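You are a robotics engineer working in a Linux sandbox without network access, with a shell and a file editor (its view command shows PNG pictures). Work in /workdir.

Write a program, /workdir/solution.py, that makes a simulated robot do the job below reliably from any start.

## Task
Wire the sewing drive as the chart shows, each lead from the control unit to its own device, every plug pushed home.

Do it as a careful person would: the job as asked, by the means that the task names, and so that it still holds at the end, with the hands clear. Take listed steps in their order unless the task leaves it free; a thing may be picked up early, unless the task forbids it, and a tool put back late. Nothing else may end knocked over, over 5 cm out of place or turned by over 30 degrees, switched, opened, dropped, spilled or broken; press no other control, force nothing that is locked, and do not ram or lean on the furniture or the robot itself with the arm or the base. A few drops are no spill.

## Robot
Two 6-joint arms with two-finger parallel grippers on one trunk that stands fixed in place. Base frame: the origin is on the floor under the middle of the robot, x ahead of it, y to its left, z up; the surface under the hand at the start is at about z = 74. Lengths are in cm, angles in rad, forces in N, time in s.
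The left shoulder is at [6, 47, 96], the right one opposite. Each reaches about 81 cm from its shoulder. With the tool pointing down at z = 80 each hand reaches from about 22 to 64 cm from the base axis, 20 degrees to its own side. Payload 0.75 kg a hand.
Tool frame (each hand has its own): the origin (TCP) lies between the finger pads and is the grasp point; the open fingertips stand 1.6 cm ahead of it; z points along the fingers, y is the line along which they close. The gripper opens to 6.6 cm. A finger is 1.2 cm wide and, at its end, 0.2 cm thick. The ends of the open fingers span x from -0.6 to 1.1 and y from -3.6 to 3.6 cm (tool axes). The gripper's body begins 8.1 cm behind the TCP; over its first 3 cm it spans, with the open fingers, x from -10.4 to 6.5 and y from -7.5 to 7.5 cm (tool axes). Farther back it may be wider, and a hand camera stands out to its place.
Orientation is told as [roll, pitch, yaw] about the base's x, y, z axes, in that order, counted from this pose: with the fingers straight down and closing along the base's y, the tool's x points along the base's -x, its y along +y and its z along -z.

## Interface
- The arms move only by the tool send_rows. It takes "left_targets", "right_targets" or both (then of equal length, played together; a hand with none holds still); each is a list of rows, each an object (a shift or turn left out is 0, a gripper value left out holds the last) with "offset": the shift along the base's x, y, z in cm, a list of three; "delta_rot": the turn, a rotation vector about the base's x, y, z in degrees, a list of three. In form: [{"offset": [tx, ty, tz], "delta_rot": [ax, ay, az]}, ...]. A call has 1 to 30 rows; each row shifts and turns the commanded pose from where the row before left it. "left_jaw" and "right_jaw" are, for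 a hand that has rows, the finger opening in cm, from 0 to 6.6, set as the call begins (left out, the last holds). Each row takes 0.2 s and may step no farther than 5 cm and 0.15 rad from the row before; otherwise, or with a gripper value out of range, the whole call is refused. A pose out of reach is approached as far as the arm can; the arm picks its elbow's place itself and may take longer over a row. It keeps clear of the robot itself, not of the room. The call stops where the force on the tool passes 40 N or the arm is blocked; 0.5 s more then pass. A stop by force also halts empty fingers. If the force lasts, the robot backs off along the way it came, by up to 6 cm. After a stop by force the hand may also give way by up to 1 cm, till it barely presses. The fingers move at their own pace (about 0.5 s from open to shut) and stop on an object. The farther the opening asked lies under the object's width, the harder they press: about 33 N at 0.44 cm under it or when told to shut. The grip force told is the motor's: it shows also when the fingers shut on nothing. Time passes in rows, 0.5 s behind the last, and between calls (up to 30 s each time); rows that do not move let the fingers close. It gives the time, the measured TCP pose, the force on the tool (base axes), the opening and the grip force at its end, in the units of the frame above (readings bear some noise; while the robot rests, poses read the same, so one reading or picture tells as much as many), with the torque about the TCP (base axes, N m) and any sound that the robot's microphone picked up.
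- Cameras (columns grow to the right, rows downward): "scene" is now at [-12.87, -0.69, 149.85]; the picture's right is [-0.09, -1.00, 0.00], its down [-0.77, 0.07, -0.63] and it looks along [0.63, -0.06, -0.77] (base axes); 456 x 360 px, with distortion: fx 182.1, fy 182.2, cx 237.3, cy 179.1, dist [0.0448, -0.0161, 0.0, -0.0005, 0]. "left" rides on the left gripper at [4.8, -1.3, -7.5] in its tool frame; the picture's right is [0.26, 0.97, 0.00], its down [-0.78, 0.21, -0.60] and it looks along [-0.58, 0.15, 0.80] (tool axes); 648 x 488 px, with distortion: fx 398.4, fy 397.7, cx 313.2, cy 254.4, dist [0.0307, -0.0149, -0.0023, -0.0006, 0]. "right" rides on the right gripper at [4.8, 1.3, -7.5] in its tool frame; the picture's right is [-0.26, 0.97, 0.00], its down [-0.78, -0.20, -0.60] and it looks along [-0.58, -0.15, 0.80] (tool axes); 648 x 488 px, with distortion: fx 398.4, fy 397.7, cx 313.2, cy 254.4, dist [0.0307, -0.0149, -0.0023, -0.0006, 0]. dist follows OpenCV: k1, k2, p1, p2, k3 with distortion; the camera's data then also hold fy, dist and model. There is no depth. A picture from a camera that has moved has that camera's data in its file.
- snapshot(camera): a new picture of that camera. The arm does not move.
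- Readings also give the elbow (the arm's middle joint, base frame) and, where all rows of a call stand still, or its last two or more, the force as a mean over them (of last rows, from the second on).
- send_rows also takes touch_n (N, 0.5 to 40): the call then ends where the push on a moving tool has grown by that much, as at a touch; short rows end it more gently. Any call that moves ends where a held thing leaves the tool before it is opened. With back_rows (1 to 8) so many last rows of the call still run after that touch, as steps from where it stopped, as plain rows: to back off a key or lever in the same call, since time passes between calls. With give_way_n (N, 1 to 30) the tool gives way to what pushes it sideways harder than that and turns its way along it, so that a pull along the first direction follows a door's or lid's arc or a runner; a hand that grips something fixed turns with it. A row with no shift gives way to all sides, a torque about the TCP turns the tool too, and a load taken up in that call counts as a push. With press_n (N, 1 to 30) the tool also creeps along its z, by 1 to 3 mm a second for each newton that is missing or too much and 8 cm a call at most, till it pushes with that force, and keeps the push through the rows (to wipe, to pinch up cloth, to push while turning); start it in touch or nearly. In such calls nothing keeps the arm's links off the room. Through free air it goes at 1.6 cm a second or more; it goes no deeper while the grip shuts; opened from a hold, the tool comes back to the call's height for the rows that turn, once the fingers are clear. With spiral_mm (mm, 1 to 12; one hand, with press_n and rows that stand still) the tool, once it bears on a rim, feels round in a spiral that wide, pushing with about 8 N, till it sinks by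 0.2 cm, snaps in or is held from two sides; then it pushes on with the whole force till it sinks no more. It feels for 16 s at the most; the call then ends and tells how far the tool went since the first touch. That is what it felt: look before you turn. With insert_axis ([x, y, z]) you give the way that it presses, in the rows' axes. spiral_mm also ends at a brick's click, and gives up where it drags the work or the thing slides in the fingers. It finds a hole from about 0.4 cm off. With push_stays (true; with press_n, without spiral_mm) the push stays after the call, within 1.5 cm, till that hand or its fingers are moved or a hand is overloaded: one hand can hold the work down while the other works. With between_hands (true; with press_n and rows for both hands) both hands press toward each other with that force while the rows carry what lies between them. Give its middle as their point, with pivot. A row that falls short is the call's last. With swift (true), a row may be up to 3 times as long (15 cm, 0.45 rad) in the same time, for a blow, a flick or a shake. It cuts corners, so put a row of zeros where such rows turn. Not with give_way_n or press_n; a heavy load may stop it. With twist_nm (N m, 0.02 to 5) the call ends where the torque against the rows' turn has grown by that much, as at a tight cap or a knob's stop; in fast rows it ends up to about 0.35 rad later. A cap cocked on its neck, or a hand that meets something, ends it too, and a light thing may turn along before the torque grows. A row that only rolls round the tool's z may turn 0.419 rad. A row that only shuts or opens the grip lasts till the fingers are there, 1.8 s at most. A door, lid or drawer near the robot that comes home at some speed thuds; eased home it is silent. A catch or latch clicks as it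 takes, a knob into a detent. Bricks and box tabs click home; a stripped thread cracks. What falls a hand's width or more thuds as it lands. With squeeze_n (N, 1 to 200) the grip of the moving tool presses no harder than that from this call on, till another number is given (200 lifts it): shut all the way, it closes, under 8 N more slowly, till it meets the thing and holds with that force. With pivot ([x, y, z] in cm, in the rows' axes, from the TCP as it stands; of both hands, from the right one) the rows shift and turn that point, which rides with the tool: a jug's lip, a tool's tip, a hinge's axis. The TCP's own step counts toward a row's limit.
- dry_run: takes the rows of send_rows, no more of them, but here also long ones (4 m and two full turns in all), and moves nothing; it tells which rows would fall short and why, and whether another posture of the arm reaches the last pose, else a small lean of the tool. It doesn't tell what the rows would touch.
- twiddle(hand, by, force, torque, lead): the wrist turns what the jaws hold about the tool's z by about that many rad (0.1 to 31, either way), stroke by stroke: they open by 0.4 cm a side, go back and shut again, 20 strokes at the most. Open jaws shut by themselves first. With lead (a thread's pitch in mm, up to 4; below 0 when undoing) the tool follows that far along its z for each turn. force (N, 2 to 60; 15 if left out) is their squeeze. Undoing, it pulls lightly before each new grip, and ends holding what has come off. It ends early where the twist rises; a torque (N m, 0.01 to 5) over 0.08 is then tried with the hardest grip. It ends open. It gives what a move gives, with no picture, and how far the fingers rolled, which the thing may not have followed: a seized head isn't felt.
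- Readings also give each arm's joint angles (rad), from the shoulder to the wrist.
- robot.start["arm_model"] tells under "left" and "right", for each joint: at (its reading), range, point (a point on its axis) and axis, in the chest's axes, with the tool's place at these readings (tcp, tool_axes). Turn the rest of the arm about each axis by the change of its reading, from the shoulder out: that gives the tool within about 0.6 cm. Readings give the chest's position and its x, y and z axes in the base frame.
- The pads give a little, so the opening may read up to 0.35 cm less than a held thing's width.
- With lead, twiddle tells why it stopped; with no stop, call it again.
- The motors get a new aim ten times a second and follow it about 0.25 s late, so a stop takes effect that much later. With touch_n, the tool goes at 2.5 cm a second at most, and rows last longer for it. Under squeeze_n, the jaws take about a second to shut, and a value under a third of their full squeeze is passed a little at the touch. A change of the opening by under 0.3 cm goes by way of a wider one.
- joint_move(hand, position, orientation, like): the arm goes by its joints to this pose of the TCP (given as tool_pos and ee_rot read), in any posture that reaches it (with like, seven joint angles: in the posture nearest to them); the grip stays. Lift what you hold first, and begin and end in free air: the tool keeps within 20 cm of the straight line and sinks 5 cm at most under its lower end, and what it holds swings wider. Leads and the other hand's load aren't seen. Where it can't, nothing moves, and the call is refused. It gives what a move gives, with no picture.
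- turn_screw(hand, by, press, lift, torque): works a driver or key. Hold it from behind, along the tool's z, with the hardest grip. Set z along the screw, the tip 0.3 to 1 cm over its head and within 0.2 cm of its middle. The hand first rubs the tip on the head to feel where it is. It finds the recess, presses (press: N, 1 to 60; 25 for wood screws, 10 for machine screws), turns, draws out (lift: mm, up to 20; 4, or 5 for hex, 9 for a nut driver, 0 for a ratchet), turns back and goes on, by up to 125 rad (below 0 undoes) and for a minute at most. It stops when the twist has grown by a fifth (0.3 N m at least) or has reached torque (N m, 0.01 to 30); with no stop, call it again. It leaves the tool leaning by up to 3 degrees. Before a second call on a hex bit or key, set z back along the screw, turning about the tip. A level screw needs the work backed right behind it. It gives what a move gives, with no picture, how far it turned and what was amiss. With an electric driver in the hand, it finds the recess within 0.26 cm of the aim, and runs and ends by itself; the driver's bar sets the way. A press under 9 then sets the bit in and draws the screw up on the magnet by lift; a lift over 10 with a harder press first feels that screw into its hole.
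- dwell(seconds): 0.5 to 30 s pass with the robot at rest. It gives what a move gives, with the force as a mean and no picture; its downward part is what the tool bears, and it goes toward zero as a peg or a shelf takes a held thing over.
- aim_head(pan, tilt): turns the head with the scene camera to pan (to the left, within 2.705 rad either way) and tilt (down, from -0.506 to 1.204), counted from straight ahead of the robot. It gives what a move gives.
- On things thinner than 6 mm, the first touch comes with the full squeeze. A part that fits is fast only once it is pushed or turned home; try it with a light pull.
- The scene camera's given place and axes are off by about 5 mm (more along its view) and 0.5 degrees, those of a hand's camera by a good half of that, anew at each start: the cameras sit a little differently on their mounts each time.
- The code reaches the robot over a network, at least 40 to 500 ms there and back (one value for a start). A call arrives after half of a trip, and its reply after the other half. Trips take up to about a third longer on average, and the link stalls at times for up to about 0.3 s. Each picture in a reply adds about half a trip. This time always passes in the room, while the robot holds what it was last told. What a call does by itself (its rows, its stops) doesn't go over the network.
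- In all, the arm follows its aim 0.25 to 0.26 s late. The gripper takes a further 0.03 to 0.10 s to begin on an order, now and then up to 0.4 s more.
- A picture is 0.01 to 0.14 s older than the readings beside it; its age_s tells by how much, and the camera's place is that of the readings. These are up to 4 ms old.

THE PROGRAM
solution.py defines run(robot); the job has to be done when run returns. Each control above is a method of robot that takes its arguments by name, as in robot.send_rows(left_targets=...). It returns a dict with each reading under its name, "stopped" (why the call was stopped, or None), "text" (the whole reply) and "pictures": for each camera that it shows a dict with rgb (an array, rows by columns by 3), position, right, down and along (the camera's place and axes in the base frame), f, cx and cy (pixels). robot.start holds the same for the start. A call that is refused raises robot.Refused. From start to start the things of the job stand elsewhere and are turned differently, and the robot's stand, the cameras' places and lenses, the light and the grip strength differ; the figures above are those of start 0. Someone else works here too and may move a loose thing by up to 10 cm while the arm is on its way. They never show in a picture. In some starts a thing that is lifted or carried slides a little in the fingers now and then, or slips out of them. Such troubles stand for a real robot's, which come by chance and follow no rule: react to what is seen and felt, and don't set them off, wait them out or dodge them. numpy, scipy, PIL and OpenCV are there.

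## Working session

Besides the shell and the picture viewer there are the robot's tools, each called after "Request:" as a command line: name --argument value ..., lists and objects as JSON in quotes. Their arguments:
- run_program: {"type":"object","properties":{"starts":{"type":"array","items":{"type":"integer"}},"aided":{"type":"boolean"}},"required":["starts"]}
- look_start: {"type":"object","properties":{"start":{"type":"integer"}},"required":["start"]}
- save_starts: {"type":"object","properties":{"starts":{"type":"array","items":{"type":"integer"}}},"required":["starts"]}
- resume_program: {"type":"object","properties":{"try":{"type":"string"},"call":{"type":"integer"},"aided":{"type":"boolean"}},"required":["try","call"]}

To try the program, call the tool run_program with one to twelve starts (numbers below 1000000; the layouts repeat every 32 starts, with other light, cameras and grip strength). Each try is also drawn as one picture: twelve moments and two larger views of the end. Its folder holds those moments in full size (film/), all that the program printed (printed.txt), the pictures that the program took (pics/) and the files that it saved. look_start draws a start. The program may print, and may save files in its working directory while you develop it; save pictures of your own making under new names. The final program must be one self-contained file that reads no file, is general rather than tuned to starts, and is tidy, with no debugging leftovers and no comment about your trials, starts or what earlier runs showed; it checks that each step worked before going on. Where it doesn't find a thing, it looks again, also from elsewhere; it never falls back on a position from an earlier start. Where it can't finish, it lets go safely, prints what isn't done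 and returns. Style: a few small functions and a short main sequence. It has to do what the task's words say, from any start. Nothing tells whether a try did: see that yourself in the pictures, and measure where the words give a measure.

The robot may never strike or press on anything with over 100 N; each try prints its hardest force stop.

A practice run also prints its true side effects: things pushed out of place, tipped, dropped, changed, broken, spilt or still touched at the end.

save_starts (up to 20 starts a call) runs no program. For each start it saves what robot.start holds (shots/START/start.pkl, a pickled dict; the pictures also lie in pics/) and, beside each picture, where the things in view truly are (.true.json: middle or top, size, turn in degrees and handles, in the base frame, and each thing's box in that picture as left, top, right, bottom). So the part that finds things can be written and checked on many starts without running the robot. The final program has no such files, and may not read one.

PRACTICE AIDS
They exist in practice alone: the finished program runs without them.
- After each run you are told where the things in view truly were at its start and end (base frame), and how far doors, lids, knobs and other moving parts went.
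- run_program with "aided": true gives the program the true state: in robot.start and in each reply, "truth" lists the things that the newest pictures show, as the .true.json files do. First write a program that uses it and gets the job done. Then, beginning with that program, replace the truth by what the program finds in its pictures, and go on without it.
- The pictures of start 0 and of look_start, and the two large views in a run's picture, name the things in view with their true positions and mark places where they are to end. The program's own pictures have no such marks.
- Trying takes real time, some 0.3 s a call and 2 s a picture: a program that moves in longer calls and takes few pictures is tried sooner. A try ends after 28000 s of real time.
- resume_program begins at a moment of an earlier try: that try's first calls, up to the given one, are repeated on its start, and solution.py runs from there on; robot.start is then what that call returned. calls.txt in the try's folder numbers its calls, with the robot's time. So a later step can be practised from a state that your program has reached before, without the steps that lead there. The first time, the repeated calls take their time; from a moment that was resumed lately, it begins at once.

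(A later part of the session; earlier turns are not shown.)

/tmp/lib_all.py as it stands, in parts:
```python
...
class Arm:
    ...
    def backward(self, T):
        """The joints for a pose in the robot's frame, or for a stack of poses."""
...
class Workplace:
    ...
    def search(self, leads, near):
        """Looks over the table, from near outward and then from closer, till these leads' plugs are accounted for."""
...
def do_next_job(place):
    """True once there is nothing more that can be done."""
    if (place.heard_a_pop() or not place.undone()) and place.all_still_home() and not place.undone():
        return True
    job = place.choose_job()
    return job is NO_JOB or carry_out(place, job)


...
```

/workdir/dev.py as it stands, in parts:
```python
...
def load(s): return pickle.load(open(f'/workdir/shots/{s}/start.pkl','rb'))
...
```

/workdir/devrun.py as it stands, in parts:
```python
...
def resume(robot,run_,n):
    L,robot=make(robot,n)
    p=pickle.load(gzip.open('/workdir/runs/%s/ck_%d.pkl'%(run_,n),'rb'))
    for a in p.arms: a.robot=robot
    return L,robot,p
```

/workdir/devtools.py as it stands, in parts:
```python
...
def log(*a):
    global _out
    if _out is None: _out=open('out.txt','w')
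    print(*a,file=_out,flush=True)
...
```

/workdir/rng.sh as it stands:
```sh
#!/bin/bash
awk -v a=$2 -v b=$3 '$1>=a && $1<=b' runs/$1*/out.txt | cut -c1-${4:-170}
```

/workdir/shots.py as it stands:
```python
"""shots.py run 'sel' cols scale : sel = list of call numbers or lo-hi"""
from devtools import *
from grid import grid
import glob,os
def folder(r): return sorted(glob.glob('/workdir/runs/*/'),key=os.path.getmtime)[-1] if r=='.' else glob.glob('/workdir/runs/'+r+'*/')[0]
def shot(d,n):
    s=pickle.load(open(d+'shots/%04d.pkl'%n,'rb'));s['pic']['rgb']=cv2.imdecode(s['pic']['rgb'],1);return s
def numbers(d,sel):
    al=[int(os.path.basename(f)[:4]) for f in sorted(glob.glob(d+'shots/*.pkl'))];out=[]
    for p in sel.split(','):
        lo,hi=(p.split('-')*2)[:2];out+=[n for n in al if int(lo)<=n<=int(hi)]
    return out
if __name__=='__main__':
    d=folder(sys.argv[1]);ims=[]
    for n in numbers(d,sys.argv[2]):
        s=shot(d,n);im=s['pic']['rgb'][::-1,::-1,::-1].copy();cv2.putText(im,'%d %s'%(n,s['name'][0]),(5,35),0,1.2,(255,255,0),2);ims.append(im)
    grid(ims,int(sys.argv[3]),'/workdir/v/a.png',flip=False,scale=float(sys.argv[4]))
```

```bash
cd /workdir; cat mont.py; ls runs/036_start175 runs/036_start175/shots | head -150 | tr '\n' ' '; sed -n 15,40p devtools.py; python mont.py 3 036_start175:298 036_start175:301 036_start175:312
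```

```text
"""mont.py run:n run:n ... -> v/a.png"""
from shots import *
ims=[]
for a in sys.argv[2:]:
    run,n=a.split(':');s=pickle.load(open(folder(run)+'shots/%04d.pkl'%int(n),'rb'))
    im=cv2.imdecode(s['pic']['rgb'],1)[::-1,::-1,::-1].copy();cv2.putText(im,a,(5,25),0,0.8,(255,255,255),2);ims.append(im)
c=int(sys.argv[1])
while len(ims)%c: ims.append(ims[0]*0)
im=np.vstack([np.hstack(ims[i:i+c]) for i in range(0,len(ims),c)])
k=min(1,1500/im.shape[1]);cv2.imwrite('v/a.png',cv2.resize(im,None,fx=k,fy=k,interpolation=cv2.INTER_AREA))
runs/036_start175: calls.txt ck_120.pkl ck_143.pkl ck_184.pkl ck_216.pkl ck_223.pkl ck_250.pkl ck_298.pkl ck_310.pkl ck_338.pkl ck_342.pkl ck_349.pkl ck_361.pkl ck_37.pkl ck_422.pkl ck_427.pkl ck_462.pkl ck_511.pkl ck_545.pkl ck_580.pkl ck_627.pkl ck_63.pkl ck_640.pkl ck_653.pkl ck_671.pkl ck_687.pkl ck_700.pkl ck_754.pkl ck_787.pkl ck_844.pkl film film.png out.txt peeks pics printed.txt shots solution.py  runs/036_start175/shots: 0003.pkl 0005.pkl 0007.pkl 0009.pkl 0011.pkl 0013.pkl 0016.pkl 0018.pkl 0020.pkl 0022.pkl 0024.pkl 0026.pkl 0028.pkl 0030.pkl 0032.pkl 0035.pkl 0037.pkl 0039.pkl 0060.pkl 0063.pkl 0066.pkl 0068.pkl 0084.pkl 0087.pkl 0117.pkl 0120.pkl 0122.pkl 0125.pkl 0128.pkl 0143.pkl 0145.pkl 0154.pkl 0157.pkl 0183.pkl 0187.pkl 0189.pkl 0191.pkl 0214.pkl 0216.pkl 0218.pkl 0223.pkl 0225.pkl 0248.pkl 0250.pkl 0252.pkl 0271.pkl 0274.pkl 0294.pkl 0298.pkl 0301.pkl 0313.pkl 0315.pkl 0317.pkl 0320.pkl 0322.pkl 0324.pkl 0338.pkl 0340.pkl 0342.pkl 0344.pkl 0349.pkl 0351.pkl 0361.pkl 0366.pkl 0372.pkl 0392.pkl 0395.pkl 0416.pkl 0420.pkl 0422.pkl 0424.pkl 0427.pkl 0431.pkl 0439.pkl 0442.pkl 0461.pkl 0466.pkl 0468.pkl 0470.pkl 0486.pkl 0489.pkl 0508.pkl 0511.pkl 0513.pkl 0521.pkl 0524.pkl 0544.pkl 0548.pkl 0551.pkl 0554.pkl 0577.pkl 0580.pkl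 0583.pkl 0585.pkl 0601.pkl 0604.pkl 0624.pkl 0627.pkl 0629.pkl 0640.pkl 0642.pkl 0653.pkl 0657.pkl 0671.pkl 0675.pkl 0687.pkl 0689.pkl 0700.pkl 0704.pkl         def f(**a):
            s.n+=1;r=getattr(s.r,k)(**a)
            odd=[l for l in r.get('text','').split('\n') if l.strip() and not l.startswith(('left_','right_','chest','t:','head pan','stops so far','heard: snap')) and 'joints allow' not in l]
            if odd and k=='send_rows':
                log(s.n,'   TEXT',' | '.join(odd)[:400])
            if r.get('truth'): s.truth=r['truth']
            if r.get('pictures'): s.pic=list(r['pictures'].values())[0]
            return r
        return f
    def __reduce__(s): return (int,(s.n,))
_out=None
def log(*a):
    global _out
    if _out is None: _out=open('out.txt','w')
    print(*a,file=_out,flush=True)
def true_plugs(truth,o,name):
    out=[]
    for t in truth or []:
        if t['name']==name+' plug': out.append((np.array(t['centre'])-o,np.radians(t['yaw']+90),t['tilt']))
    return out
shots=[]
def install(L,robot):
    import atexit
    def look(a,tag='',name=None):
        c0=a.camera_model(a.q)[0];v=a.look()
        log(robot.n,a.name,'LOOK',tag,v.located,'room %.2f'%a.room(a.tool()),'jump',L.gap(v.camera,c0)*[1,1,1,57,57,57],[ (t['centre'],t['yaw'],t['tilt']) for t in robot.truth or [] if t['name']==str(name)+' plug'])Traceback (most recent call last):
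  File "/workdir/mont.py", line 5, in <module>
    run,n=a.split(':');s=pickle.load(open(folder(run)+'shots/%04d.pkl'%int(n),'rb'))
                                     ~~~~^^^^^^^^^^^^^^^^^^^^^^^^^^^^^^^^^^^^^^^^^^
FileNotFoundError: [Errno 2] No such file or directory: '/workdir/runs/036_start175/shots/0312.pkl'
```

```bash
cd /workdir; python mont.py 3 036_start175:298 036_start175:301 036_start175:313 036_start211:725 036_start211:727 036_start211:741
```

```text
(no output)
```

View /workdir/v/a.png

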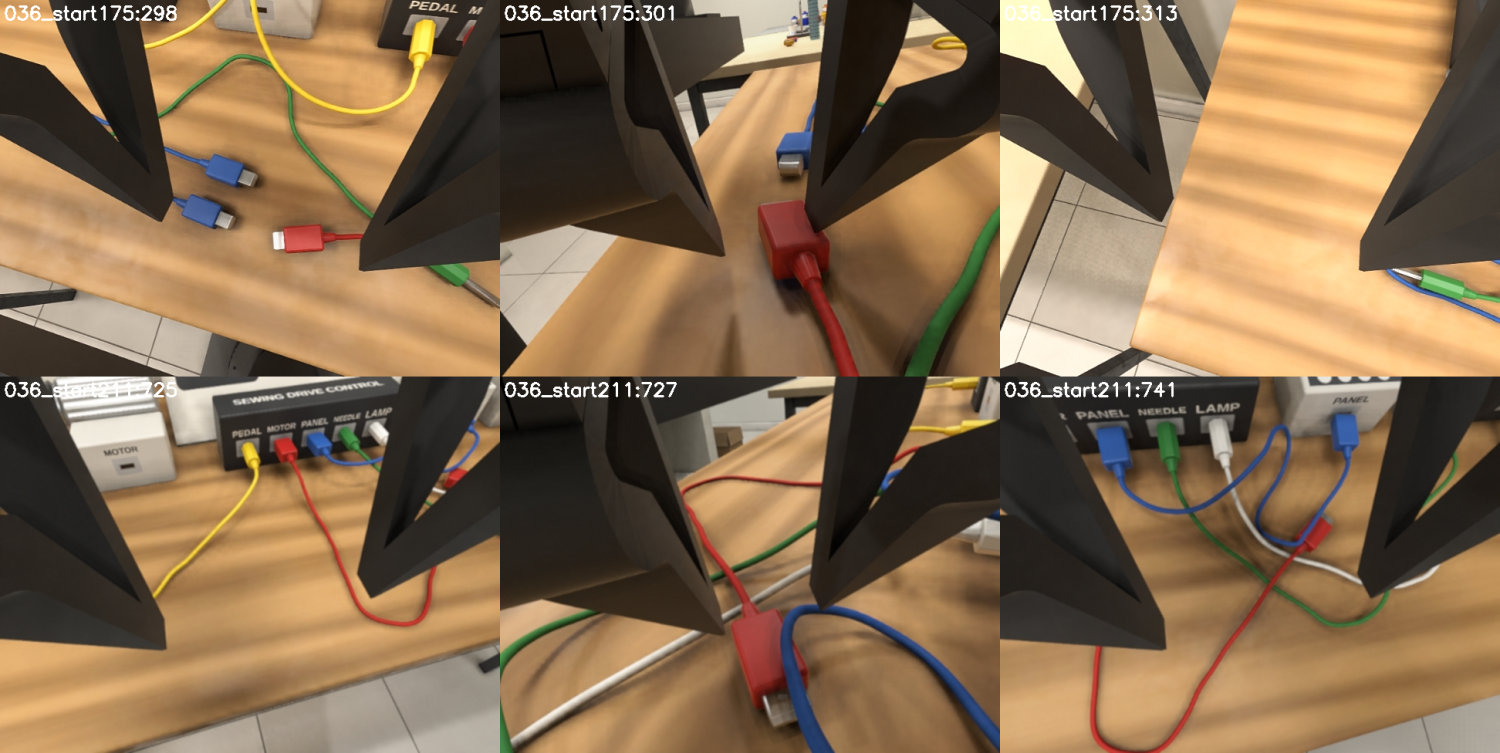

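```bash
cd /workdir; grep -c "holds it back" runs/03[0-6]*/out.txt | grep -v ":0"; grep -n "SHAPES" -A8 src/ce_plugs.py | head -30; cat > t63.py <<'E'
import re,numpy as np,glob,sys
rows=[]
for d in sorted(sum([glob.glob('runs/%s_start*/out.txt'%p) for p in sys.argv[1:]],[])):
    job=None
    for l in open(d):
        w=l.split()
        if ' JOB ' in l:
            f=lambda k:(lambda m:m and tuple(map(float,m.groups())))(re.search(k+r' \(([-\d.]+) ([-\d.]+) [-\d.]+ yaw ([-\d]+)',l))
            job=dict(run=d[5:-8],n=w[0],c=w[3],spot=f('spot'),land=f('landing'),arm=w[2][0],back=' back ' in l)
        elif 'TROUBLE' in l and 'reversed' not in l: job=None
        elif '   plugs' in l and job:
            o=[tuple(map(float,m)) for m in re.findall(r"\('%s', '\(([-\d.]+) ([-\d.]+) [-\d.]+ yaw ([-\d]+)"%job['c'][0],l)]
            for k in ('spot','land'):
                if job[k] and o:
                    p=min(o,key=lambda p:np.hypot(p[0]-job[k][0],p[1]-job[k][1]))
                    rows.append((job,k,p,np.hypot(p[0]-job[k][0],p[1]-job[k][1]),len(o)))
            job=None
for k in ('spot','land'):
  for rnd in (True,False):
    for h in (True,False):
      R=[r for r in rows if r[1]==k and (r[0]['c'] in('yellow','green','white'))==rnd and bool(r[0]['spot'] and r[0]['land'])==h]
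      if R: print(k,'round' if rnd else 'flat','stage+hoist' if h else '',len(R),'disp pct',np.percentile([r[3] for r in R],[50,75,90,97]).round(1),'x min',np.sort([r[2][0] for r in R])[:6])
for j,k,p,dd,n in rows:
    if p[0]<-23.5 or dd>12: print(j['run'],j['n'],j['arm'],j['c'],k,'spot',j['spot'],'land',j['land'],'->',p,n)
E
python t63.py 029 030 031 032 033 034 035 036
```

```text
runs/036_start211/out.txt:2
28:SHAPES = {"jack": Shape(0.75, 0.75, 3.0, True, ROUND_BODY), "barrel": Shape(0.75, 0.75, 0.95, True, ROUND_BODY),
29-          "flat": Shape(1.0, 0.7, 0.9, False, FLAT_BODY), "square": Shape(1.0, 0.7, 1.3, False, FLAT_BODY)}
30-
31-CELL = 0.15
32-TABLE_CORNER = np.array([TABLE_EDGE_X - 6, -75.0])
33-TABLE_GRID = np.dstack([*np.meshgrid(np.arange(TABLE_CORNER[0], 6, CELL), np.arange(TABLE_CORNER[1], 75, CELL),
34-                                     indexing="ij")])
35-TABLE_GRID = np.dstack([TABLE_GRID, np.full(TABLE_GRID.shape[:2], 0.6)])
36-ON_TABLE = (TABLE_GRID[..., 0] > TABLE_EDGE_X + 0.8) & (np.abs(TABLE_GRID[..., 1]) < 60)
spot round stage+hoist 125 disp pct [1.3 2.9 5.3 8.6] x min [-27.1 -24.9 -24.7 -24.3 -23.5 -23.2]
spot round  10 disp pct [1.4 3.2 4.2 4.5] x min [-18.9 -18.1 -18.  -18.  -17.7 -13.6]
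spot flat stage+hoist 102 disp pct [ 0.8  3.9  7.7 10.7] x min [-27.3 -27.3 -25.6 -25.3 -24.9 -24.3]
spot flat  47 disp pct [ 1.7  4.2  6.6 10. ] x min [-22.  -21.  -20.8 -19.8 -19.3 -19. ]
land round stage+hoist 125 disp pct [2.8 4.3 6.6 9.3] x min [-23.8 -22.6 -21.9 -21.7 -21.7 -21.7]
land round  185 disp pct [3.6 5.2 6.6 8.4] x min [-25.2 -22.8 -21.3 -21.3 -21.  -21. ]
land flat stage+hoist 102 disp pct [ 3.1  4.8  8.2 12.7] x min [-23.1 -21.4 -21.1 -21.  -20.7 -20.7]
land flat  130 disp pct [2.6 4.4 6.6 8.7] x min [-24.  -23.1 -22.  -21.7 -21.1 -20.8]
029_start69 201 l red land spot None land (-14.5, 24.0, 76.0) -> (-14.5, 10.2, 29.0) 1
030_start64 112 l blue land spot (-12.0, 5.1, 0.0) land (-10.0, 34.0, 86.0) -> (-15.3, 11.1, -60.0) 2
030_start67 162 r red spot spot (-18.0, 12.0, 29.0) land (-17.0, -20.0, -88.0) -> (-23.7, 16.5, 90.0) 2
030_start74 116 l blue spot spot (-18.0, -1.7, 0.0) land (-10.0, 18.0, 96.0) -> (-27.3, -7.6, -100.0) 2
030_start77 37 r red spot spot (-16.5, -0.8, 0.0) land (-10.0, -20.0, -99.0) -> (-8.4, -24.6, -80.0) 1
030_start77 536 r red land spot (-18.0, -2.9, -30.0) land (-17.0, -36.0, -88.0) -> (-14.4, -23.5, -60.0) 2
031_start106 121 l blue spot spot (-18.0, -1.8, 0.0) land (-10.0, 18.0, 96.0) -> (-27.3, -7.2, -109.0) 2
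031_start106 148 l blue spot spot (-18.0, -9.8, -30.0) land (-17.0, 10.0, 87.0) -> (-24.9, -11.2, -100.0) 2
031_start109 37 r red spot spot (-16.5, -1.1, 29.0) land (-17.0, -22.0, -91.0) -> (-25.3, 4.7, 90.0) 2
031_start96 114 l blue land spot (-10.5, 5.1, 0.0) land (-10.0, 34.0, 89.0) -> (-7.0, 16.8, 0.0) 2
031_start97 619 r blue land spot None land (-17.0, 0.0, 83.0) -> (-23.1, 15.5, 100.0) 1
034_start115 353 l blue spot spot (-18.0, 5.9, -30.0) land (-12.0, 26.0, 102.0) -> (-24.3, 0.8, -40.0) 2
034_start115 593 r yellow spot spot (-18.0, 24.0, 29.0) land (-17.0, 2.0, -87.0) -> (-24.3, 20.6, 80.0) 2
034_start50 421 r red spot spot (-18.0, -2.9, 0.0) land (-10.0, -24.0, -97.0) -> (-3.6, -24.9, -69.0) 1
035_start129 313 r yellow spot spot (-16.5, 7.0, 59.0) land (-10.0, -18.0, -75.0) -> (-24.9, 2.7, 109.0) 2
035_start137 471 l green land spot (-16.5, 7.8, -30.0) land (-17.0, 40.0, 90.0) -> (-23.8, 39.2, 100.0) 2
035_start147 269 l blue land spot (-18.0, 13.9, 29.0) land (-14.5, 34.0, 108.0) -> (-15.7, 17.0, -10.0) 2
036_start168 321 l blue land spot None land (-17.0, 30.0, 104.0) -> (-9.4, 18.8, 29.0) 1
036_start169 649 r green land spot None land (-17.0, 0.0, 104.0) -> (-17.4, -12.6, 80.0) 1
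036_start170 459 r green land spot None land (-17.0, -36.0, -75.0) -> (-25.2, -37.8, -90.0) 1
036_start171 37 r yellow spot spot (-18.0, -6.0, 0.0) land (-10.0, -26.0, -96.0) -> (-24.7, -6.7, 119.0) 2
036_start171 670 l blue land spot None land (-19.0, 18.0, 90.0) -> (-24.0, 13.7, 119.0) 1
036_start173 37 l blue spot spot (-18.0, -0.9, 0.0) land (-12.0, 26.0, 106.0) -> (-25.6, -5.5, -100.0) 2
036_start211 154 l green spot spot (-18.0, 6.0, -30.0) land (-12.0, 28.0, 103.0) -> (-27.1, 8.7, -120.0) 2
```

```bash
cd /workdir; cat stub.py; ls runs/036_start211/ | grep ck_7; cat > solution.py <<'E'
import sys;sys.path.insert(0,'/workdir')
from devrun import *
def run(robot):
    L,robot,p=resume(robot,'036_start211',744 if 0 else 725)
    send=L.Arm.send
    def send2(a,cmds,opening=None):
        r=send(a,cmds,opening)
        log('  send',len(cmds),'cmd q',a.backward(cmds[-1]).round(2),'q',a.q.round(2),a.reply[a.name+'_joint angles'],a.force,[l for l in a.reply['text'].split('\n') if 'allow' in l])
        return r
    L.Arm.send=send2
    for k in range(2): L.do_next_job(p)
E
```

```text
import os
os.environ['OPENBLAS_NUM_THREADS']='1'
import sys; sys.path.insert(0,'/workdir')
from devrun import run
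ck_721.pkl
ck_741.pkl
ck_792.pkl
```

```bash
cd /workdir; sed -i 's/744 if 0 else 725/721/' solution.py
```

```text
(no output)
```

Request:
resume_program --try "036_start211" --call 721 --aided true

```text
start 211: the program ran to its end; ended at 1413 s after 76 calls; force stops 0; side effects: none; picture: runs/037_start211/film.png
truly, at the start (base frame, cm): yellow lead middle [41.4, -29.7, 74.3]; yellow plug middle [45.4, -43.1, 74.7], turned -154.0 degrees; yellow plug middle [48.8, -41.4, 74.7], turned -155.0 degrees; red lead middle [33.5, -49.2, 74.3]; red plug middle [36.2, -36.6, 74.7], turned -21.0 degrees; red plug middle [39.7, -37.9, 74.7], turned -21.0 degrees; blue lead middle [51.3, 22.1, 74.3]; blue plug middle [52.5, 12.4, 74.7], turned 152.0 degrees; blue plug middle [55.8, 10.6, 74.7], turned 152.0 degrees; green lead middle [48.9, 19.7, 74.4]; green plug middle [45.0, 32.0, 74.7], turned 28.0 degrees; green plug middle [48.3, 33.8, 74.7], turned 28.0 degrees; white lead middle [40.1, -16.9, 74.4]; white plug middle [40.1, -3.8, 74.7], turned -6.0 degrees; white plug middle [44.2, -4.7, 74.7], turned -12.0 degrees
truly, at the end (base frame, cm): yellow lead middle [46.2, 11.1, 76.5]; yellow plug middle [56.9, -3.6, 77.2], turned 89.0 degrees; yellow plug middle [56.9, 25.0, 77.2], turned 66.0 degrees; red lead middle [40.4, -9.3, 74.7]; red plug middle [55.8, -7.8, 77.2], turned -90.0 degrees; red plug middle [40.4, -24.5, 75.1], turned 171.0 degrees; blue lead middle [52.1, -23.5, 76.9]; blue plug middle [56.0, -12.1, 77.2], turned -86.0 degrees; blue plug middle [56.1, -32.0, 77.2], turned 91.0 degrees; green lead middle [45.7, -29.1, 75.5]; green plug middle [57.0, -42.5, 77.2], turned -90.0 degrees; green plug middle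 [57.0, -16.2, 77.2], turned 90.0 degrees; white lead middle [46.2, -35.7, 75.8]; white plug middle [56.0, -20.4, 77.2], turned -89.0 degrees; white plug middle [55.9, -51.5, 77.2], turned -90.0 degrees; wiring chart middle [74.3, -16.1, 87.3], turned -89.0 degrees
the fingers did not close squarely on the red plug alone
```

```bash
cd /workdir; d=$(ls -d runs/037*); grep -v "look\|  pu" $d/out.txt | cut -c1-330 | head -70
```

```text
721 CHECKPOINT cpu 0
  send 8 cmd q [0.92 0.62 0.66 0.15 1.71 0.91] q [0.92 0.63 0.72 0.15 1.68 0.9 ] [0.92, 0.745, 0.0, 0.915, 0.147, 1.679, 0.901] [-11.9 -15.   -2.4] ["right joints allow a turn about the tool's z of: [2.094, -3.84]"]
  send 2 cmd q [ 1.1   0.58  0.56 -0.02  1.64  1.11] q [ 1.1   0.59  0.62 -0.01  1.6   1.09] [1.105, 0.782, 0.0, 0.817, -0.012, 1.607, 1.093] [ -9.5 -18.1  -2.2] ["right joints allow a turn about the tool's z of: [1.92, -4.014]"]
725    plugs [('r', '(-9.4 -15.3 0.7 yaw -50)', 0.78)]
725 JOB right red cost 24.2 grasp 10.1 -0.95 pitch -20 back lean 0.0   crossed from (-9.4 -15.3 0.7 yaw -50)  spot (-18.0 15.9 0.7 yaw -120) landing False to None
  send 26 cmd q [ 0.3   0.62  1.17  0.34  1.25 -2.13] q [ 0.3   0.59  1.14  0.33  1.28 -2.13] [0.297, 0.78, 0.0, 1.339, 0.332, 1.276, -2.128] [2.2 0.  3.5] ["right joints allow a turn about the tool's z of: [5.061, -0.873]"]
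727 propped 0.61 [0.61 0.6  0.56 0.45 0.43 0.29 0.41 0.36 0.37 0.5  0.56 0.46 0.61]
727 hover fit 0.61 [0.09 0.17 0.17 1.99 0.09 2.55] roll 1 vs truth [-0.28 -0.23 -0.01] pitch 7.5 yaw -0.4
  send 2 cmd q [ 0.32  0.61  1.18  0.34  1.22 -2.18] q [ 0.31  0.58  1.15  0.34  1.24 -2.18] [0.314, 0.794, 0.0, 1.342, 0.335, 1.246, -2.18] [2.5 0.5 4. ] ["right joints allow a turn about the tool's z of: [5.236, -0.873]"]
  send 1 cmd q [ 0.32  0.61  1.21  0.34  1.18 -2.18] q [ 0.32  0.58  1.17  0.33  1.21 -2.18] [0.316, 0.794, 0.0, 1.372, 0.335, 1.208, -2.185] [3.9 1.4 4.8] ["right joints allow a turn about the tool's z of: [5.236, -0.873]"]
  send 1 cmd q [ 0.32  0.6   1.21  0.34  1.17 -2.18] q [ 0.31  0.58  1.18  0.34  1.2  -2.18] [0.314, 0.794, 0.0, 1.374, 0.337, 1.203, -2.185] [ 4.7  1.1 12.4] ["right joints allow a turn about the tool's z of: [5.236, -0.873]"]
  send 1 cmd q [ 0.32  0.59  1.22  0.34  1.15 -2.19] q [ 0.31  0.58  1.18  0.34  1.19 -2.18] [0.314, 0.789, 0.0, 1.381, 0.34, 1.19, -2.176] [ 5.   0.6 22.7] ["right joints allow a turn about the tool's z of: [5.236, -0.873]"]
731 down [ 0.55  0.29  1.21  0.65 -1.06 -0.74]
  send 3 cmd q [ 0.32  0.59  1.22  0.34  1.15 -2.19] q [ 0.31  0.59  1.19  0.35  1.19 -2.19] [0.307, 0.787, 0.0, 1.386, 0.342, 1.192, -2.185] [ 0.9 -1.4 24. ] ["right joints allow a turn about the tool's z of: [5.236, -0.873]"]
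732 width 0.23
732 TROUBLE the fingers did not close squarely on the red plug alone
  send 1 cmd q [ 0.31  0.61  1.22  0.34  1.16 -2.19] q [ 0.31  0.59  1.19  0.35  1.19 -2.19] [0.309, 0.787, 0.0, 1.386, 0.342, 1.194, -2.185] [-5.3  0.4  8.3] ["right joints allow a turn about the tool's z of: [5.236, -0.873]"]
  send 3 cmd q [ 0.31  0.61  1.22  0.34  1.16 -2.19] q [ 0.31  0.59  1.19  0.34  1.19 -2.18] [0.309, 0.785, 0.0, 1.389, 0.342, 1.185, -2.185] [8.4 2.7 5.6] ["right joints allow a turn about the tool's z of: [5.236, -0.873]"]
  send 5 cmd q [ 0.29  0.7   1.18  0.31  1.26 -2.16] q [ 0.29  0.64  1.16  0.32  1.28 -2.17] [0.29, 0.731, 0.0, 1.361, 0.318, 1.285, -2.171] [-1.3 -0.4 -6.5] ["right joints allow a turn about the tool's z of: [5.236, -0.873]"]
  send 20 cmd q [0.41 0.67 0.79 0.13 1.84 0.42] q [0.41 0.67 0.82 0.14 1.81 0.41] [0.407, 0.703, 0.0, 1.018, 0.14, 1.808, 0.408] [-17.6  -7.5  -2.3] ["right joints allow a turn about the tool's z of: [2.618, -3.316]"]
738 CHECKPOINT cpu 2
  send 5 cmd q [0.75 0.61 0.69 0.24 1.83 0.76] q [0.75 0.62 0.74 0.24 1.79 0.75] [0.75, 0.757, 0.0, 0.935, 0.237, 1.789, 0.747] [-14.3 -12.6  -2.1] ["right joints allow a turn about the tool's z of: [2.269, -3.665]"]
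740    plugs [('r', '(-9.0 -15.3 0.7 yaw -40)', 0.65)]
740 JOB right red cost 20.7 grasp 0.5 -0.10 pitch 40  lean 0.0    from (-1.5 4.2 3.2 yaw 0)  spot False landing (-19.0 -10.0 0.7 yaw -96) to 4.20
  send 11 cmd q [ 0.85  0.53  1.03 -0.84  0.81  1.41] q [ 0.85  0.52  1.05 -0.85  0.78  1.43] [0.85, 0.852, 0.0, 1.244, -0.845, 0.782, 1.424] [1.9 1.2 4.4] ["right joints allow a turn about the tool's z of: [1.571, -4.363]"]
  send 3 cmd q [ 0.81  0.48  0.9  -0.75  0.83  1.27] q [ 0.81  0.47  0.94 -0.78  0.8   1.29] [0.813, 0.901, 0.0, 1.141, -0.775, 0.799, 1.29] [-11.8 -13.6   3.6] ["right joints allow a turn about the tool's z of: [1.745, -4.363]"]
743 hover fit 0.90 [-0.29 -0.03  0.15 -0.57  0.76  0.73] roll 0 vs truth [-0.88  0.16  0.15] pitch 0.8 yaw -0.3
  send 1 cmd q [ 0.82  0.46  0.93 -0.78  0.79  1.3 ] q [ 0.81  0.46  0.95 -0.8   0.76  1.31] [0.813, 0.918, 0.0, 1.141, -0.794, 0.764, 1.312] [2.2 2.8 3.5] ["right joints allow a turn about the tool's z of: [1.745, -4.363]"]
  send 1 cmd q [ 0.82  0.45  0.93 -0.79  0.79  1.31] q [ 0.81  0.44  0.95 -0.8   0.76  1.32] [0.813, 0.929, 0.0, 1.145, -0.796, 0.761, 1.316] [-1.9 -2.1  3.4] ["right joints allow a turn about the tool's z of: [1.745, -4.363]"]
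  send 1 cmd q [ 0.82  0.45  0.94 -0.79  0.78  1.32] q [ 0.81  0.44  0.95 -0.8   0.76  1.32] [0.813, 0.935, 0.0, 1.147, -0.799, 0.759, 1.321] [-0.1  1.8  3.1] ["right joints allow a turn about the tool's z of: [1.745, -4.363]"]
  send 1 cmd q [ 0.82  0.44  0.94 -0.81  0.78  1.33] q [ 0.81  0.43  0.95 -0.82  0.75  1.34] [0.815, 0.942, 0.0, 1.148, -0.813, 0.75, 1.335] [0.6 1.2 4.1] ["right joints allow a turn about the tool's z of: [1.571, -4.363]"]
747 down [ 0.07 -0.11  0.02 -0.04  0.01 -0.1 ]
  send 3 cmd q [ 0.82  0.44  0.94 -0.81  0.78  1.33] q [ 0.82  0.43  0.95 -0.82  0.75  1.35] [0.817, 0.942, 0.0, 1.148, -0.819, 0.752, 1.344] [0.4 2.  4.7] ["right joints allow a turn about the tool's z of: [1.571, -4.363]"]
748 width 1.89
749 hold fit False 0.82 [ 0.04 -0.03 -0.05 -0.23 -0.17  1.65] vs truth [-0.86  0.12  0.07] pitch -0.2 yaw 1.3 1.89
  send 1 cmd q [ 0.85  0.47  0.94 -0.81  0.79  1.36] q [ 0.82  0.43  0.95 -0.83  0.76  1.37] [0.82, 0.942, 0.0, 1.152, -0.833, 0.756, 1.368] [14.7  8.2 -7.3] ["right joints allow a turn about the tool's z of: [1.571, -4.363]"]
  send 1 cmd q [ 0.85  0.46  0.94 -0.81  0.8   1.37] q [ 0.82  0.43  0.96 -0.83  0.76  1.37] [0.822, 0.942, 0.0, 1.152, -0.831, 0.759, 1.368] [12.5  5.  -8.2] ["right joints allow a turn about the tool's z of: [1.571, -4.363]"]
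  send 1 cmd q [ 0.86  0.46  0.94 -0.8   0.8   1.37] q [ 0.82  0.43  0.96 -0.83  0.76  1.38] [0.822, 0.941, 0.0, 1.154, -0.831, 0.761, 1.377] [14.9  7.3 -7.8] ["right joints allow a turn about the tool's z of: [1.571, -4.363]"]
753    TEXT heard: pop
  send 1 cmd q [ 0.87  0.46  0.93 -0.79  0.82  1.37] q [ 0.87  0.43  0.95 -0.81  0.79  1.38] [0.866, 0.941, 0.0, 1.15, -0.812, 0.787, 1.382] [-3.6 -2.3 -2. ] ["right joints allow a turn about the tool's z of: [1.571, -4.363]"]
  send 1 cmd q [ 0.87  0.45  0.93 -0.8   0.82  1.37] q [ 0.87  0.43  0.95 -0.81  0.79  1.38] [0.869, 0.941, 0.0, 1.148, -0.81, 0.789, 1.382] [-3.4 -4.9 -1.5] ["right joints allow a turn about the tool's z of: [1.571, -4.363]"]
  send 3 cmd q [ 0.87  0.51  1.03 -0.86  0.79  1.46] q [ 0.87  0.47  1.04 -0.87  0.77  1.47] [0.867, 0.904, 0.0, 1.236, -0.876, 0.773, 1.475] [11.6 14.3 -8.3] ["right joints allow a turn about the tool's z of: [1.571, -4.538]"]
755 hoist ['(-11.0 5.7 51.8 yaw 83) pitch 95', '(-20.2 -19.1 51.8 yaw 83) pitch 95', '(-16.2 16.1 30.4 yaw -96) pitch 80'] [0.47 0.46 0.59]
  send 4 cmd q [ 0.86  0.63  1.01 -0.75  0.9   1.32] q [ 0.87  0.6   1.04 -0.77  0.86  1.33] [0.866, 0.777, 0.0, 1.236, -0.77, 0.86, 1.332] [ 0.  -0.6 -6.7] ["right joints allow a turn about the tool's z of: [1.745, -4.363]"]
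  send 10 cmd q [ 0.78  0.79  0.89 -0.21  1.1   0.64] q [ 0.78  0.76  0.93 -0.21  1.06  0.64] [0.782, 0.616, 0.0, 1.127, -0.208, 1.056, 0.642] [ 0.6  1.2 -7. ] ["right joints allow a turn about the tool's z of: [2.269, -3.665]"]
  send 6 cmd q [0.71 0.85 0.75 0.17 1.24 0.22] q [0.71 0.82 0.8  0.18 1.21 0.2 ] [0.71, 0.55, 0.0, 0.991, 0.176, 1.206, 0.204] [ 0.1  0.8 -7.2] ["right joints allow a turn about the tool's z of: [2.793, -3.142]"]
  send 23 cmd q [ 0.49  1.09  0.99  1.62  1.06 -1.55] q [ 0.49  1.05  0.99  1.62  1.07 -1.57] [0.492, 0.325, 0.0, 1.185, 1.623, 1.073, -1.573] [15.5  9.1  4.4] ["right joints allow a turn about the tool's z of: [4.538, -1.396]"]
760 PEEK up [16.  9.  4.] r(-10.4 7.7 52.3 y86 t145) r(-8.0 1.9 6.5 y-73 t6)
  send 26 cmd q [-0.12  1.59  1.62  1.63  1.65 -1.62] q [-0.11  1.56  1.62  1.63  1.66 -1.64] [-0.112, -0.182, 0.0, 1.82, 1.625, 1.662, -1.641] [7.8 0.2 1.7] ["right joints allow a turn about the tool's z of: [4.538, -1.396]"]
  send 26 cmd q [ 0.74  0.9   1.29  1.76  0.77 -1.97] q [ 0.73  0.88  1.3   1.77  0.79 -1.98] [0.733, 0.496, 0.0, 1.494, 1.765, 0.791, -1.983] [ -9.9 -10.9   0.2] ["right joints allow a turn about the tool's z of: [5.061, -1.047]"]
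765 PEEK on [-10. -11.   0.] r(-14.1 17.6 29.5 y83 t130) r(-16.6 -12.3 1.1 y-99 t86)
  send 46 cmd q [ 0.9   0.61  1.16 -0.87  0.78  1.51] q [ 0.9   0.6   1.16 -0.89  0.76  1.52] [0.901, 0.778, 0.0, 1.36, -0.885, 0.761, 1.52] [1.6 3.3 3.8] ["right joints allow a turn about the tool's z of: [1.396, -4.538]"]
768 hold fit False 0.85 [-0.   -0.01 -0.01 -0.06 -0.28 -0.6 ] vs truth [-0.94 -0.01  0.03] pitch -1.0 yaw 1.4 1.89
  send 3 cmd q [ 0.89  0.53  1.12 -0.9   0.76  1.53] q [ 0.89  0.52  1.14 -0.91  0.74  1.54] [0.888, 0.852, 0.0, 1.337, -0.911, 0.738, 1.541] [ -9.8 -11.3   3.4] ["right joints allow a turn about the tool's z of: [1.396, -4.538]"]
  send 3 cmd q [ 0.86  0.49  1.04 -0.84  0.79  1.45] q [ 0.86  0.49  1.07 -0.87  0.76  1.47] [0.862, 0.888, 0.0, 1.262, -0.869, 0.759, 1.471] [ -8.7 -10.9   3.6] ["right joints allow a turn about the tool's z of: [1.571, -4.538]"]
771 hold fit True 0.80 [ 0.1  -0.03 -0.04 -0.18  0.55 -0.19] vs truth [-0.81  0.05  0.07] pitch 1.6 yaw 0.7 1.89
  send 1 cmd q [ 0.85  0.49  1.02 -0.86  0.77  1.45] q [ 0.86  0.48  1.05 -0.87  0.75  1.46] [0.855, 0.897, 0.0, 1.244, -0.873, 0.749, 1.463] [-8.3 -9.   4.7] ["right joints allow a turn about the tool's z of: [1.571, -4.538]"]
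  send 1 cmd q [ 0.85  0.48  1.01 -0.85  0.78  1.44] q [ 0.85  0.47  1.04 -0.87  0.75  1.45] [0.853, 0.904, 0.0, 1.234, -0.871, 0.749, 1.456] [-10.7 -11.8   3.5] ["right joints allow a turn about the tool's z of: [1.571, -4.363]"]
  send 1 cmd q [ 0.85  0.47  1.   -0.84  0.78  1.43] q [ 0.85  0.47  1.03 -0.86  0.75  1.44] [0.848, 0.908, 0.0, 1.223, -0.859, 0.749, 1.442] [-11.2 -11.6   4.6] ["right joints allow a turn about the tool's z of: [1.571, -4.363]"]
  send 1 cmd q [ 0.84  0.47  0.98 -0.84  0.78  1.42] q [ 0.85  0.46  1.   -0.85  0.76  1.43] [0.846, 0.92, 0.0, 1.197, -0.848, 0.764, 1.426] [-11.1 -12.9   4.1] ["right joints allow a turn about the tool's z of: [1.571, -4.363]"]
  send 1 cmd q [ 0.84  0.46  0.97 -0.83  0.79  1.41] q [ 0.84  0.45  1.   -0.85  0.77  1.42] [0.838, 0.922, 0.0, 1.194, -0.846, 0.764, 1.419] [-11.2 -10.5   4.7] ["right joints allow a turn about the tool's z of: [1.571, -4.363]"]
  send 1 cmd q [ 0.84  0.46  0.96 -0.83  0.79  1.4 ] q [ 0.84  0.45  0.99 -0.84  0.76  1.41] [0.836, 0.927, 0.0, 1.183, -0.843, 0.766, 1.412] [-11.7 -11.5   4.2] ["right joints allow a turn about the tool's z of: [1.571, -4.363]"]
  send 1 cmd q [ 0.83  0.45  0.95 -0.83  0.79  1.4 ] q [ 0.84  0.44  0.98 -0.84  0.76  1.41] [0.836, 0.934, 0.0, 1.171, -0.84, 0.766, 1.407] [-10.7 -12.7   4.4] ["right joints allow a turn about the tool's z of: [1.571, -4.363]"]
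778 at rim [-0.03  0.03 -0.02 -0.03  0.05 -0.1 ] room 0.34 [-10.7 -12.7   4.4]
  send 1 cmd q [ 0.82  0.45  0.94 -0.83  0.79  1.38] q [ 0.83  0.44  0.97 -0.84  0.77  1.4 ] [0.831, 0.937, 0.0, 1.161, -0.836, 0.768, 1.396] [-13.4 -13.7   4.4] ["right joints allow a turn about the tool's z of: [1.571, -4.363]"]
  send 1 cmd q [ 0.81  0.44  0.92 -0.82  0.79  1.37] q [ 0.83  0.43  0.95 -0.83  0.77  1.39] [0.831, 0.942, 0.0, 1.148, -0.831, 0.773, 1.389] [-18.1 -15.6   5. ] ["right joints allow a turn about the tool's z of: [1.571, -4.363]"]
  send 1 cmd q [ 0.81  0.44  0.92 -0.82  0.79  1.37] q [ 0.83  0.43  0.95 -0.83  0.78  1.39] [0.831, 0.946, 0.0, 1.143, -0.827, 0.777, 1.388] [-20.1 -16.9   6.6] ["right joints allow a turn about the tool's z of: [1.571, -4.363]"]
  send 1 cmd q [ 0.8   0.44  0.92 -0.82  0.79  1.37] q [ 0.83  0.43  0.95 -0.82  0.78  1.38] [0.829, 0.946, 0.0, 1.141, -0.826, 0.777, 1.386] [-12.6  -8.2   5.5] ["right joints allow a turn about the tool's z of: [1.571, -4.363]"]
  send 1 cmd q [ 0.8   0.44  0.92 -0.83  0.79  1.37] q [ 0.83  0.43  0.95 -0.83  0.77  1.39] [0.829, 0.948, 0.0, 1.141, -0.826, 0.775, 1.386] [-12.6  -6.6   4.5] ["right joints allow a turn about the tool's z of: [1.571, -4.363]"]
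  send 1 cmd q [ 0.79  0.44  0.92 -0.83  0.79  1.37] q [ 0.83  0.43  0.94 -0.83  0.77  1.38] [0.829, 0.948, 0.0, 1.14, -0.826, 0.775, 1.382] [-18.2 -12.3   5. ] ["right joints allow a turn about the tool's z of: [1.571, -4.363]"]
```

```bash
cd /workdir; cp stub.py solution.py; cat > t64.py <<'E'
import re,numpy as np,glob,sys
for d in sorted(sum([glob.glob('runs/%s_start*/out.txt'%p) for p in sys.argv[1:]],[])):
    buf=None
    for l in open(d):
        w=l.split()
        if ' JOB ' in l:
            if buf and len(buf)>2: print(*buf)
            buf=[d[5:-8],w[0],w[2][0],w[3],'g'+w[10],re.search(r'slant \d+',l).group()] if 'relay' in l else None
        elif buf:
            if 'relay fit' in l and any('fit' in b for b in buf): buf.append(re.sub(' +',' ',l[l.index('vs truth')+9:].strip()) if 'vs truth' in l else '')
            elif 'relay fit' in l: buf.append('fit')
            elif ' width ' in l: buf.append('w'+w[2])
            elif ' down ' in l and 'fit' in buf and 'put' not in l: buf.append(re.sub(' +',' ',l.split(' ',2)[2].strip()))
            elif 'TROUBLE' in l and 'reversed' not in l: buf.append('TR:'+' '.join(w[3:7]))
            elif 'HOME' in l: buf.append('HOME')
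    if buf: print(*buf)
E
python t64.py 029 030 031 032 033 034 035 036
```

```text
029_start65 123 r red g-35 slant 28 w1.27 fit [ 0.04 -0.01 -0.06] pitch -3.0 yaw 3.5 [-0.02 -0.01 -0.01 -0.12 -0.04 0.01] w1.88 HOME
029_start66 297 l blue g-14 slant 40 w1.33 fit [-0.15 -0.01 0.12] pitch -1.4 yaw -0.9 [-0.01 -0.04 -0.11 -0.14 0.01 0.02] w1.90 HOME
030_start75 787 l blue g-35 slant 28 w1.29 fit [ 0.6 -0.61 0.02] pitch -0.5 yaw 2.6 [-0.05 -0.05 -0.03 -0.17 -0.09 0.19] w1.92 HOME
031_start110 606 r red g-20 slant 40 w1.28 fit [-0.37 0.07 -0.04] pitch 7.5 yaw -6.6 [-0.04 -0.06 0.02 0.13 0.05 -0.05] w1.89 HOME
031_start98 355 l blue g-20 slant 40 w1.32 fit [0.41 0.07 0.17] pitch -6.8 yaw -1.7 [-0.03 -0.02 0.1 -0.18 0.11 -0.07] w1.88 HOME
031_start99 662 r red g-20 slant 40 TR:roll 80 tilt 11
031_start99 668 r red g-16 slant 40 w1.33 fit [-0.16 0.07 0.07] pitch 3.1 yaw -0.8 [-0.09 -0.11 -0.08 -0.06 0.25 -0.11] w1.87 HOME
034_start50 107 l blue g-10 slant 40 w1.29 fit [-0.18 -0.06 0.12] pitch 0.9 yaw 0.2 [-0.02 0.07 -0.03 -0.08 -0.06 0.01] w1.90 HOME
034_start82 107 l blue g-10 slant 40 w1.30 fit [-0.27 0.06 0.09] pitch -0.6 yaw 0.0 [-0.01 0.03 -0.05 -0.01 -0.16 0.07] w1.89 HOME
035_start129 649 l blue g-40 slant 40 w1.28 fit [-0.1 0. 0.04] pitch -2.6 yaw -2.7 [ 0.1 -0.06 0.02 0.06 0. -0.1 ] w1.88 HOME
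035_start145 123 l blue g-20 slant 40 w1.32 fit [ 0.05 -0.69 0.04] pitch -1.5 yaw 1.1 [-0.11 -0.01 -0.01 0.05 0.04 -0.04] w1.87 HOME
036_start161 651 r red g-40 slant 40 w1.29 fit [-0.06 0.03 -0. ] pitch -0.2 yaw -2.1 [-0.03 0.02 -0.08 0.25 0. -0.11] w1.87 HOME
036_start168 449 l blue g-28 slant 40 TR:roll 86 tilt 13
036_start168 455 l blue g-14 slant 40 w1.26 fit [0.48 0.08 0.1 ] pitch 0.5 yaw 0.2 [-0.01 -0.15 -0.07 -0.26 -0.05 0.07] w1.90 HOME
036_start175 653 l blue g-35 slant 28 w0.00 TR:fingers did not close
036_start175 671 l blue g-40 slant 20 w0.67 TR:fingers did not close
036_start175 700 l blue g-40 slant 20 w1.25 fit [ 0.03 -0. -0. ] pitch -0.4 yaw -0.6 [-0.07 -0.06 -0.05 0.11 0.09 0.17] w1.92 HOME
036_start194 762 r blue g-28 slant 40 w1.29 fit [-0.02 0.04 -0.08] pitch 0.3 yaw -0.5 [-0.01 -0.01 -0.02 -0.17 0.34 0.08] w1.87 HOME
036_start211 406 l blue g-28 slant 40 TR:roll 89 tilt 13
036_start211 410 l blue g-26 slant 40 w1.28 fit [-0.76 0.51 -0.06] pitch -2.4 yaw -1.7 [ 0.03 0.01 0.06 -0.12 0.2 -0.22] w1.87 HOME
036_start211 466 l blue g-35 slant 20 w0.67 TR:fingers did not close
036_start211 496 l blue g-28 slant 40 w0.69 TR:fingers did not close
036_start211 511 l blue g-35 slant 20 w1.26 fit [ 0.97 -0.52 -0.07] pitch -0.9 yaw 1.5 [-0.02 0.07 -0.02 -0.1 0.13 0.11] w1.89 HOME
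036_start211 865 l red g-40 slant 40 w1.28 fit [-0.81 0.44 -0.06] pitch -1.4 yaw -1.4 [-0.1 -0.01 -0.02 -0.13 -0.24 0.4 ] w1.88 HOME
```

```bash
cd /workdir; ./rng.sh 036_start175 653 681 200 | grep -v "plugs\|CHECK"; ./rng.sh 036_start211 466 476 200| grep -v "plugs\|CHECK"; ./rng.sh 036_start211 496 506 200| grep -v "plugs\|CHECK"; ls runs/036_start211/shots | grep -E "04[67]|050" | tr '\n' ' '
```

```text
653    look right True (-16.8 4.0 18.0 yaw 179) jump [-0.   -0.02 -0.03  0.07  0.08 -0.01] rt 983
653 JOB left blue cost 10.3 grasp 1.8 0.90 pitch -35 back lean 0.0 edge relay (-19.0 -2.8 11.0 yaw 45) slant 28  from (-14.8 2.1 1.0 yaw 90) roll -90 spot False landing False to 0.00
657    look left False (-16.4 3.5 3.8 yaw 89) jump [ 0.01 -0.06  0.01 -0.02 -0.13  0.09] rt 988
657 propped 0.63 [0.46 0.34 0.49 0.34 0.28 0.4  0.38 0.24 0.28 0.63 0.52 0.61 0.63]
657 hover fit 0.63 [-0.01 -0.21  0.02  0.22 -0.35 -2.4 ] roll 89 vs truth [ 0.17 -0.15  0.02] pitch -0.2 yaw 37.9
661 down [-0.46 -1.06  1.78 -1.87 -1.27 -1.13]
662 width 0.00
662 TROUBLE the fingers did not close squarely on the blue plug alone
671    look right True (-11.9 4.0 16.6 yaw 179) jump [ 0.06  0.01 -0.06  0.01  0.08  0.  ] rt 1004
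671 JOB left blue cost 11.5 grasp 3.3 0.90 pitch -40 back lean 0.0 edge relay (-19.0 -2.8 11.0 yaw 45) slant 20  from (-11.8 1.1 1.0 yaw 80) roll -90 spot False landing False to 0.00
675    look left False (-10.0 4.1 2.9 yaw 81) jump [-0.   -0.05 -0.05 -0.06 -0.06  0.05] rt 1010
675 propped 0.63 [0.35 0.47 0.41 0.07 0.38 0.02 0.06 0.36 0.11 0.63 0.43 0.57 0.64]
675 hover fit 0.63 [-0.2  -0.34  0.14 -7.62  2.17  1.45] roll -89 vs truth [ 0.11 -0.4   0.04] pitch 7.9 yaw 56.7
679 down [ 0.16 -0.03  0.11 -0.21 -0.08 -0.01]
680 width 0.67
680 TROUBLE the fingers did not close squarely on the blue plug alone
466    look right True (-13.6 -3.3 18.2 yaw -179) jump [ 0.01  0.01 -0.    0.02  0.09 -0.01] rt 668
466 JOB left blue cost 12.9 grasp 3.5 0.90 pitch -35 back lean 0.0 edge relay (-19.0 6.9 11.0 yaw 45) slant 20  from (-17.2 0.9 1.0 yaw 119) roll -90 spot False landing False to -20.00
470    look left True (-18.9 2.1 3.7 yaw 118) jump [-0.01 -0.07 -0.    0.01  0.07 -0.03] rt 674
470 propped 0.70 [0.47 0.31 0.64 0.37 0.31 0.25 0.44 0.27 0.29 0.68 0.67 0.65 0.7 ]
470 hover fit 0.70 [ 0.03 -0.01 -0.06  0.8   0.12 -4.56] roll 89 vs truth [ 0.3   0.71 -0.06] pitch -0.8 yaw -11.5
474 down [ 0.45  0.39 -0.08  0.17  0.05  0.63]
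475 width 0.67
475 TROUBLE the fingers did not close squarely on the blue plug alone
496    look right True (-23.0 8.2 18.1 yaw 179) jump [-0.01  0.04  0.    0.03 -0.06 -0.04] rt 703
496 JOB left blue cost 12.1 grasp 1.6 0.90 pitch -28 back lean 0.0 edge relay (-15.0 11.9 11.0 yaw 45) slant 40  from (-16.3 5.1 1.0 yaw 119) roll -90 spot False landing False to -20.00
500    look left True (-17.7 6.5 3.4 yaw 119) jump [ 0.01 -0.07 -0.02  0.03  0.    0.03] rt 708
500 propped 0.73 [0.53 0.34 0.55 0.47 0.41 0.44 0.36 0.26 0.43 0.72 0.71 0.72 0.73]
500 hover fit 0.73 [ 0.14 -0.12 -0.09  0.14  0.04 -2.36] roll 89 vs truth [ 0.26  0.68 -0.09] pitch -0.1 yaw -7.4
504 down [-0.17 -0.42  0.34 -0.45 -0.22 -0.51]
505 width 0.69
505 TROUBLE the fingers did not close squarely on the blue plug alone
0461.pkl 0463.pkl 0466.pkl 0470.pkl 0500.pkl 
```

```bash
cd /workdir; cat > t65.py <<'E'
"""overlay the planned and the truth on hover shots"""
from shots import *
for a in sys.argv[1:]:
    run,n=a.split(':');s=pickle.load(open(folder(run)+'shots/%04d.pkl'%int(n),'rb'))
    print(a,s['tool'][:3,3].round(1),s['opening'],[(t['centre'],t['yaw'],t['tilt']) for t in s['truth'] if t['name']=='blue plug'])
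E
python t65.py 036_start175:657 036_start175:675 036_start211:470 036_start211:500; python mont.py 3 036_start175:653 036_start175:657 036_start175:675 036_start211:466 036_start211:470 036_start211:500; sed -n 1,27p src/ce_plugs.py; sed -n '/^def fit_plug/,$p' src/ce_plugs.py
```

```text
036_start175:657 [-16.4   3.5   3.8] 2.45 [([32.8, -10.0, 75.0], -141.0, 90), ([46.1, -32.0, 77.2], -90.0, 91)]
036_start175:675 [-10.    4.1   2.9] 2.49 [([35.6, -10.9, 75.1], -98.0, 84), ([46.1, -32.0, 77.2], -90.0, 91)]
036_start211:470 [-18.9   2.1   3.7] 2.47 [([56.1, -12.0, 77.2], -90.0, 91), ([40.3, -11.0, 75.0], 38.0, 90)]
036_start211:500 [-17.7   6.5   3.4] 2.48 [([56.1, -12.0, 77.2], -90.0, 90), ([41.2, -6.9, 75.0], 36.0, 90)]
# ---------------------------------------------------------------- plugs

COLOURS = ("yellow", "red", "green", "blue", "white")
# A plug's frame lies in the middle of its body, x toward its tip.
BODY_END = 1.5
Shape = namedtuple("Shape", "half_width half_height tip round body")
Plug = namedtuple("Plug", "colour pose score")


def rod(*rings, sides=8):
    """Corners of a body along x; each ring is its place and its half width across the flats."""
    angles = (np.arange(sides) + 0.5) * 2 * np.pi / sides
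    return np.array([(x, r * np.cos(a), r * np.sin(a)) for x, flats in rings
                     for r in [flats / np.cos(np.pi / sides)] for a in angles])


def rounded_block(half, radius):
    corners = np.array(list(product((-1, 1), repeat=3))) * (np.array(half) - radius)
    bulges = radius * unit(np.array([d for d in product((-1.0, 0.0, 1.0), repeat=3) if any(d)]))
    points = (corners[:, None] + bulges).reshape(-1, 3)
    return points[ConvexHull(points).vertices]


ROUND_BODY = rod((-1.49, 0.7), (-1.45, 0.74), (1.45, 0.74), (1.49, 0.7))
FLAT_BODY = rounded_block((1.495, 0.993, 0.7), 0.2)
BOOT = rod((-BODY_END, 0.425), (-2.47, 0.285), sides=16)
BOOT_FACES = ConvexHull(rod((-BODY_END, 0.5), (-4, 0.4))).equations
def fit_plug(view, colour, shape, expected, spread, tries=((0,) * 6,), holders=()):
    """The plug's pose on the bench from its outline, with the share of that outline that was seen.

    spread tells how far the pose may be off and tries where else to start, both in the plug's axes.
    A holder is another hand on the plug: its pose in the plug's frame and its opening.
    """
    inward = slopes_of(cv2.GaussianBlur(view.shares[colour], (0, 0), 2))
    contrast = np.sqrt((slopes_of(cv2.GaussianBlur(view.rgb.astype(np.float32), (0, 0), 0.9)) ** 2).sum((2, 3)))
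    steepness = np.hypot(inward[..., 0], inward[..., 1])
    gain = contrast * ramp(steepness, 0.03, 0.08) / (steepness + 1e-6)
    slopes = np.dstack([inward * gain[..., None], view.slopes[..., 2]])
    camera = inverse(expected) @ view.camera
    lever = np.eye(6)
    lever[:3, 3:] = np.cross(np.eye(3), camera[:3, 3]).T
    stiffness = np.linalg.inv(lever @ np.diag(np.square(spread)) @ lever.T)
    bare = copy(view)
    bare.hidden = np.zeros_like(view.hidden)
    pixel = view.f / np.linalg.norm(camera[:3, 3])
    gates = [max(1.2, pixel * g) for g in (0.3, 0.2, 0.14, 0.1, 0.06, 0.04, 0.03, 0.03)]
    starts = [inverse(nudged(np.eye(4), np.array(step, float))) @ camera for step in tries]
    fits = [fit_edges(bare, start, lambda c: plug_edges(view, shape, c, holders), slopes, camera, stiffness, gates)
            for start in starts]
    camera, _, match = max(fits, key=lambda fit: fit[2].sum() * fit[2].mean())
    return Plug(colour, view.camera @ inverse(camera), match.mean())


def right_way_round(view, plug):
    """The plug, turned round if no cable leaves the end that was taken for its boot."""
    fan = np.array([list(product([x], np.linspace(-0.8, 0.8, 7), (-0.5, 0, 0.5))) for x in (3.3, 3.55, 3.8)])
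    pixels, shown = view.project(apply(plug.pose, np.r_[-fan, fan]))
    boot, tip = np.maximum(view.sample(view.shares[plug.colour], pixels), ~shown).max(1).reshape(2, -1).mean(1)
    note('TROUBLE reversed', plug.colour, brief(plug.pose), boot, tip) if boot < 0.3 and tip > 0.7 else None
    return plug._replace(pose=plug.pose @ pose(axes=turn(np.pi * Z))) if boot < 0.3 and tip > 0.7 else plug
```

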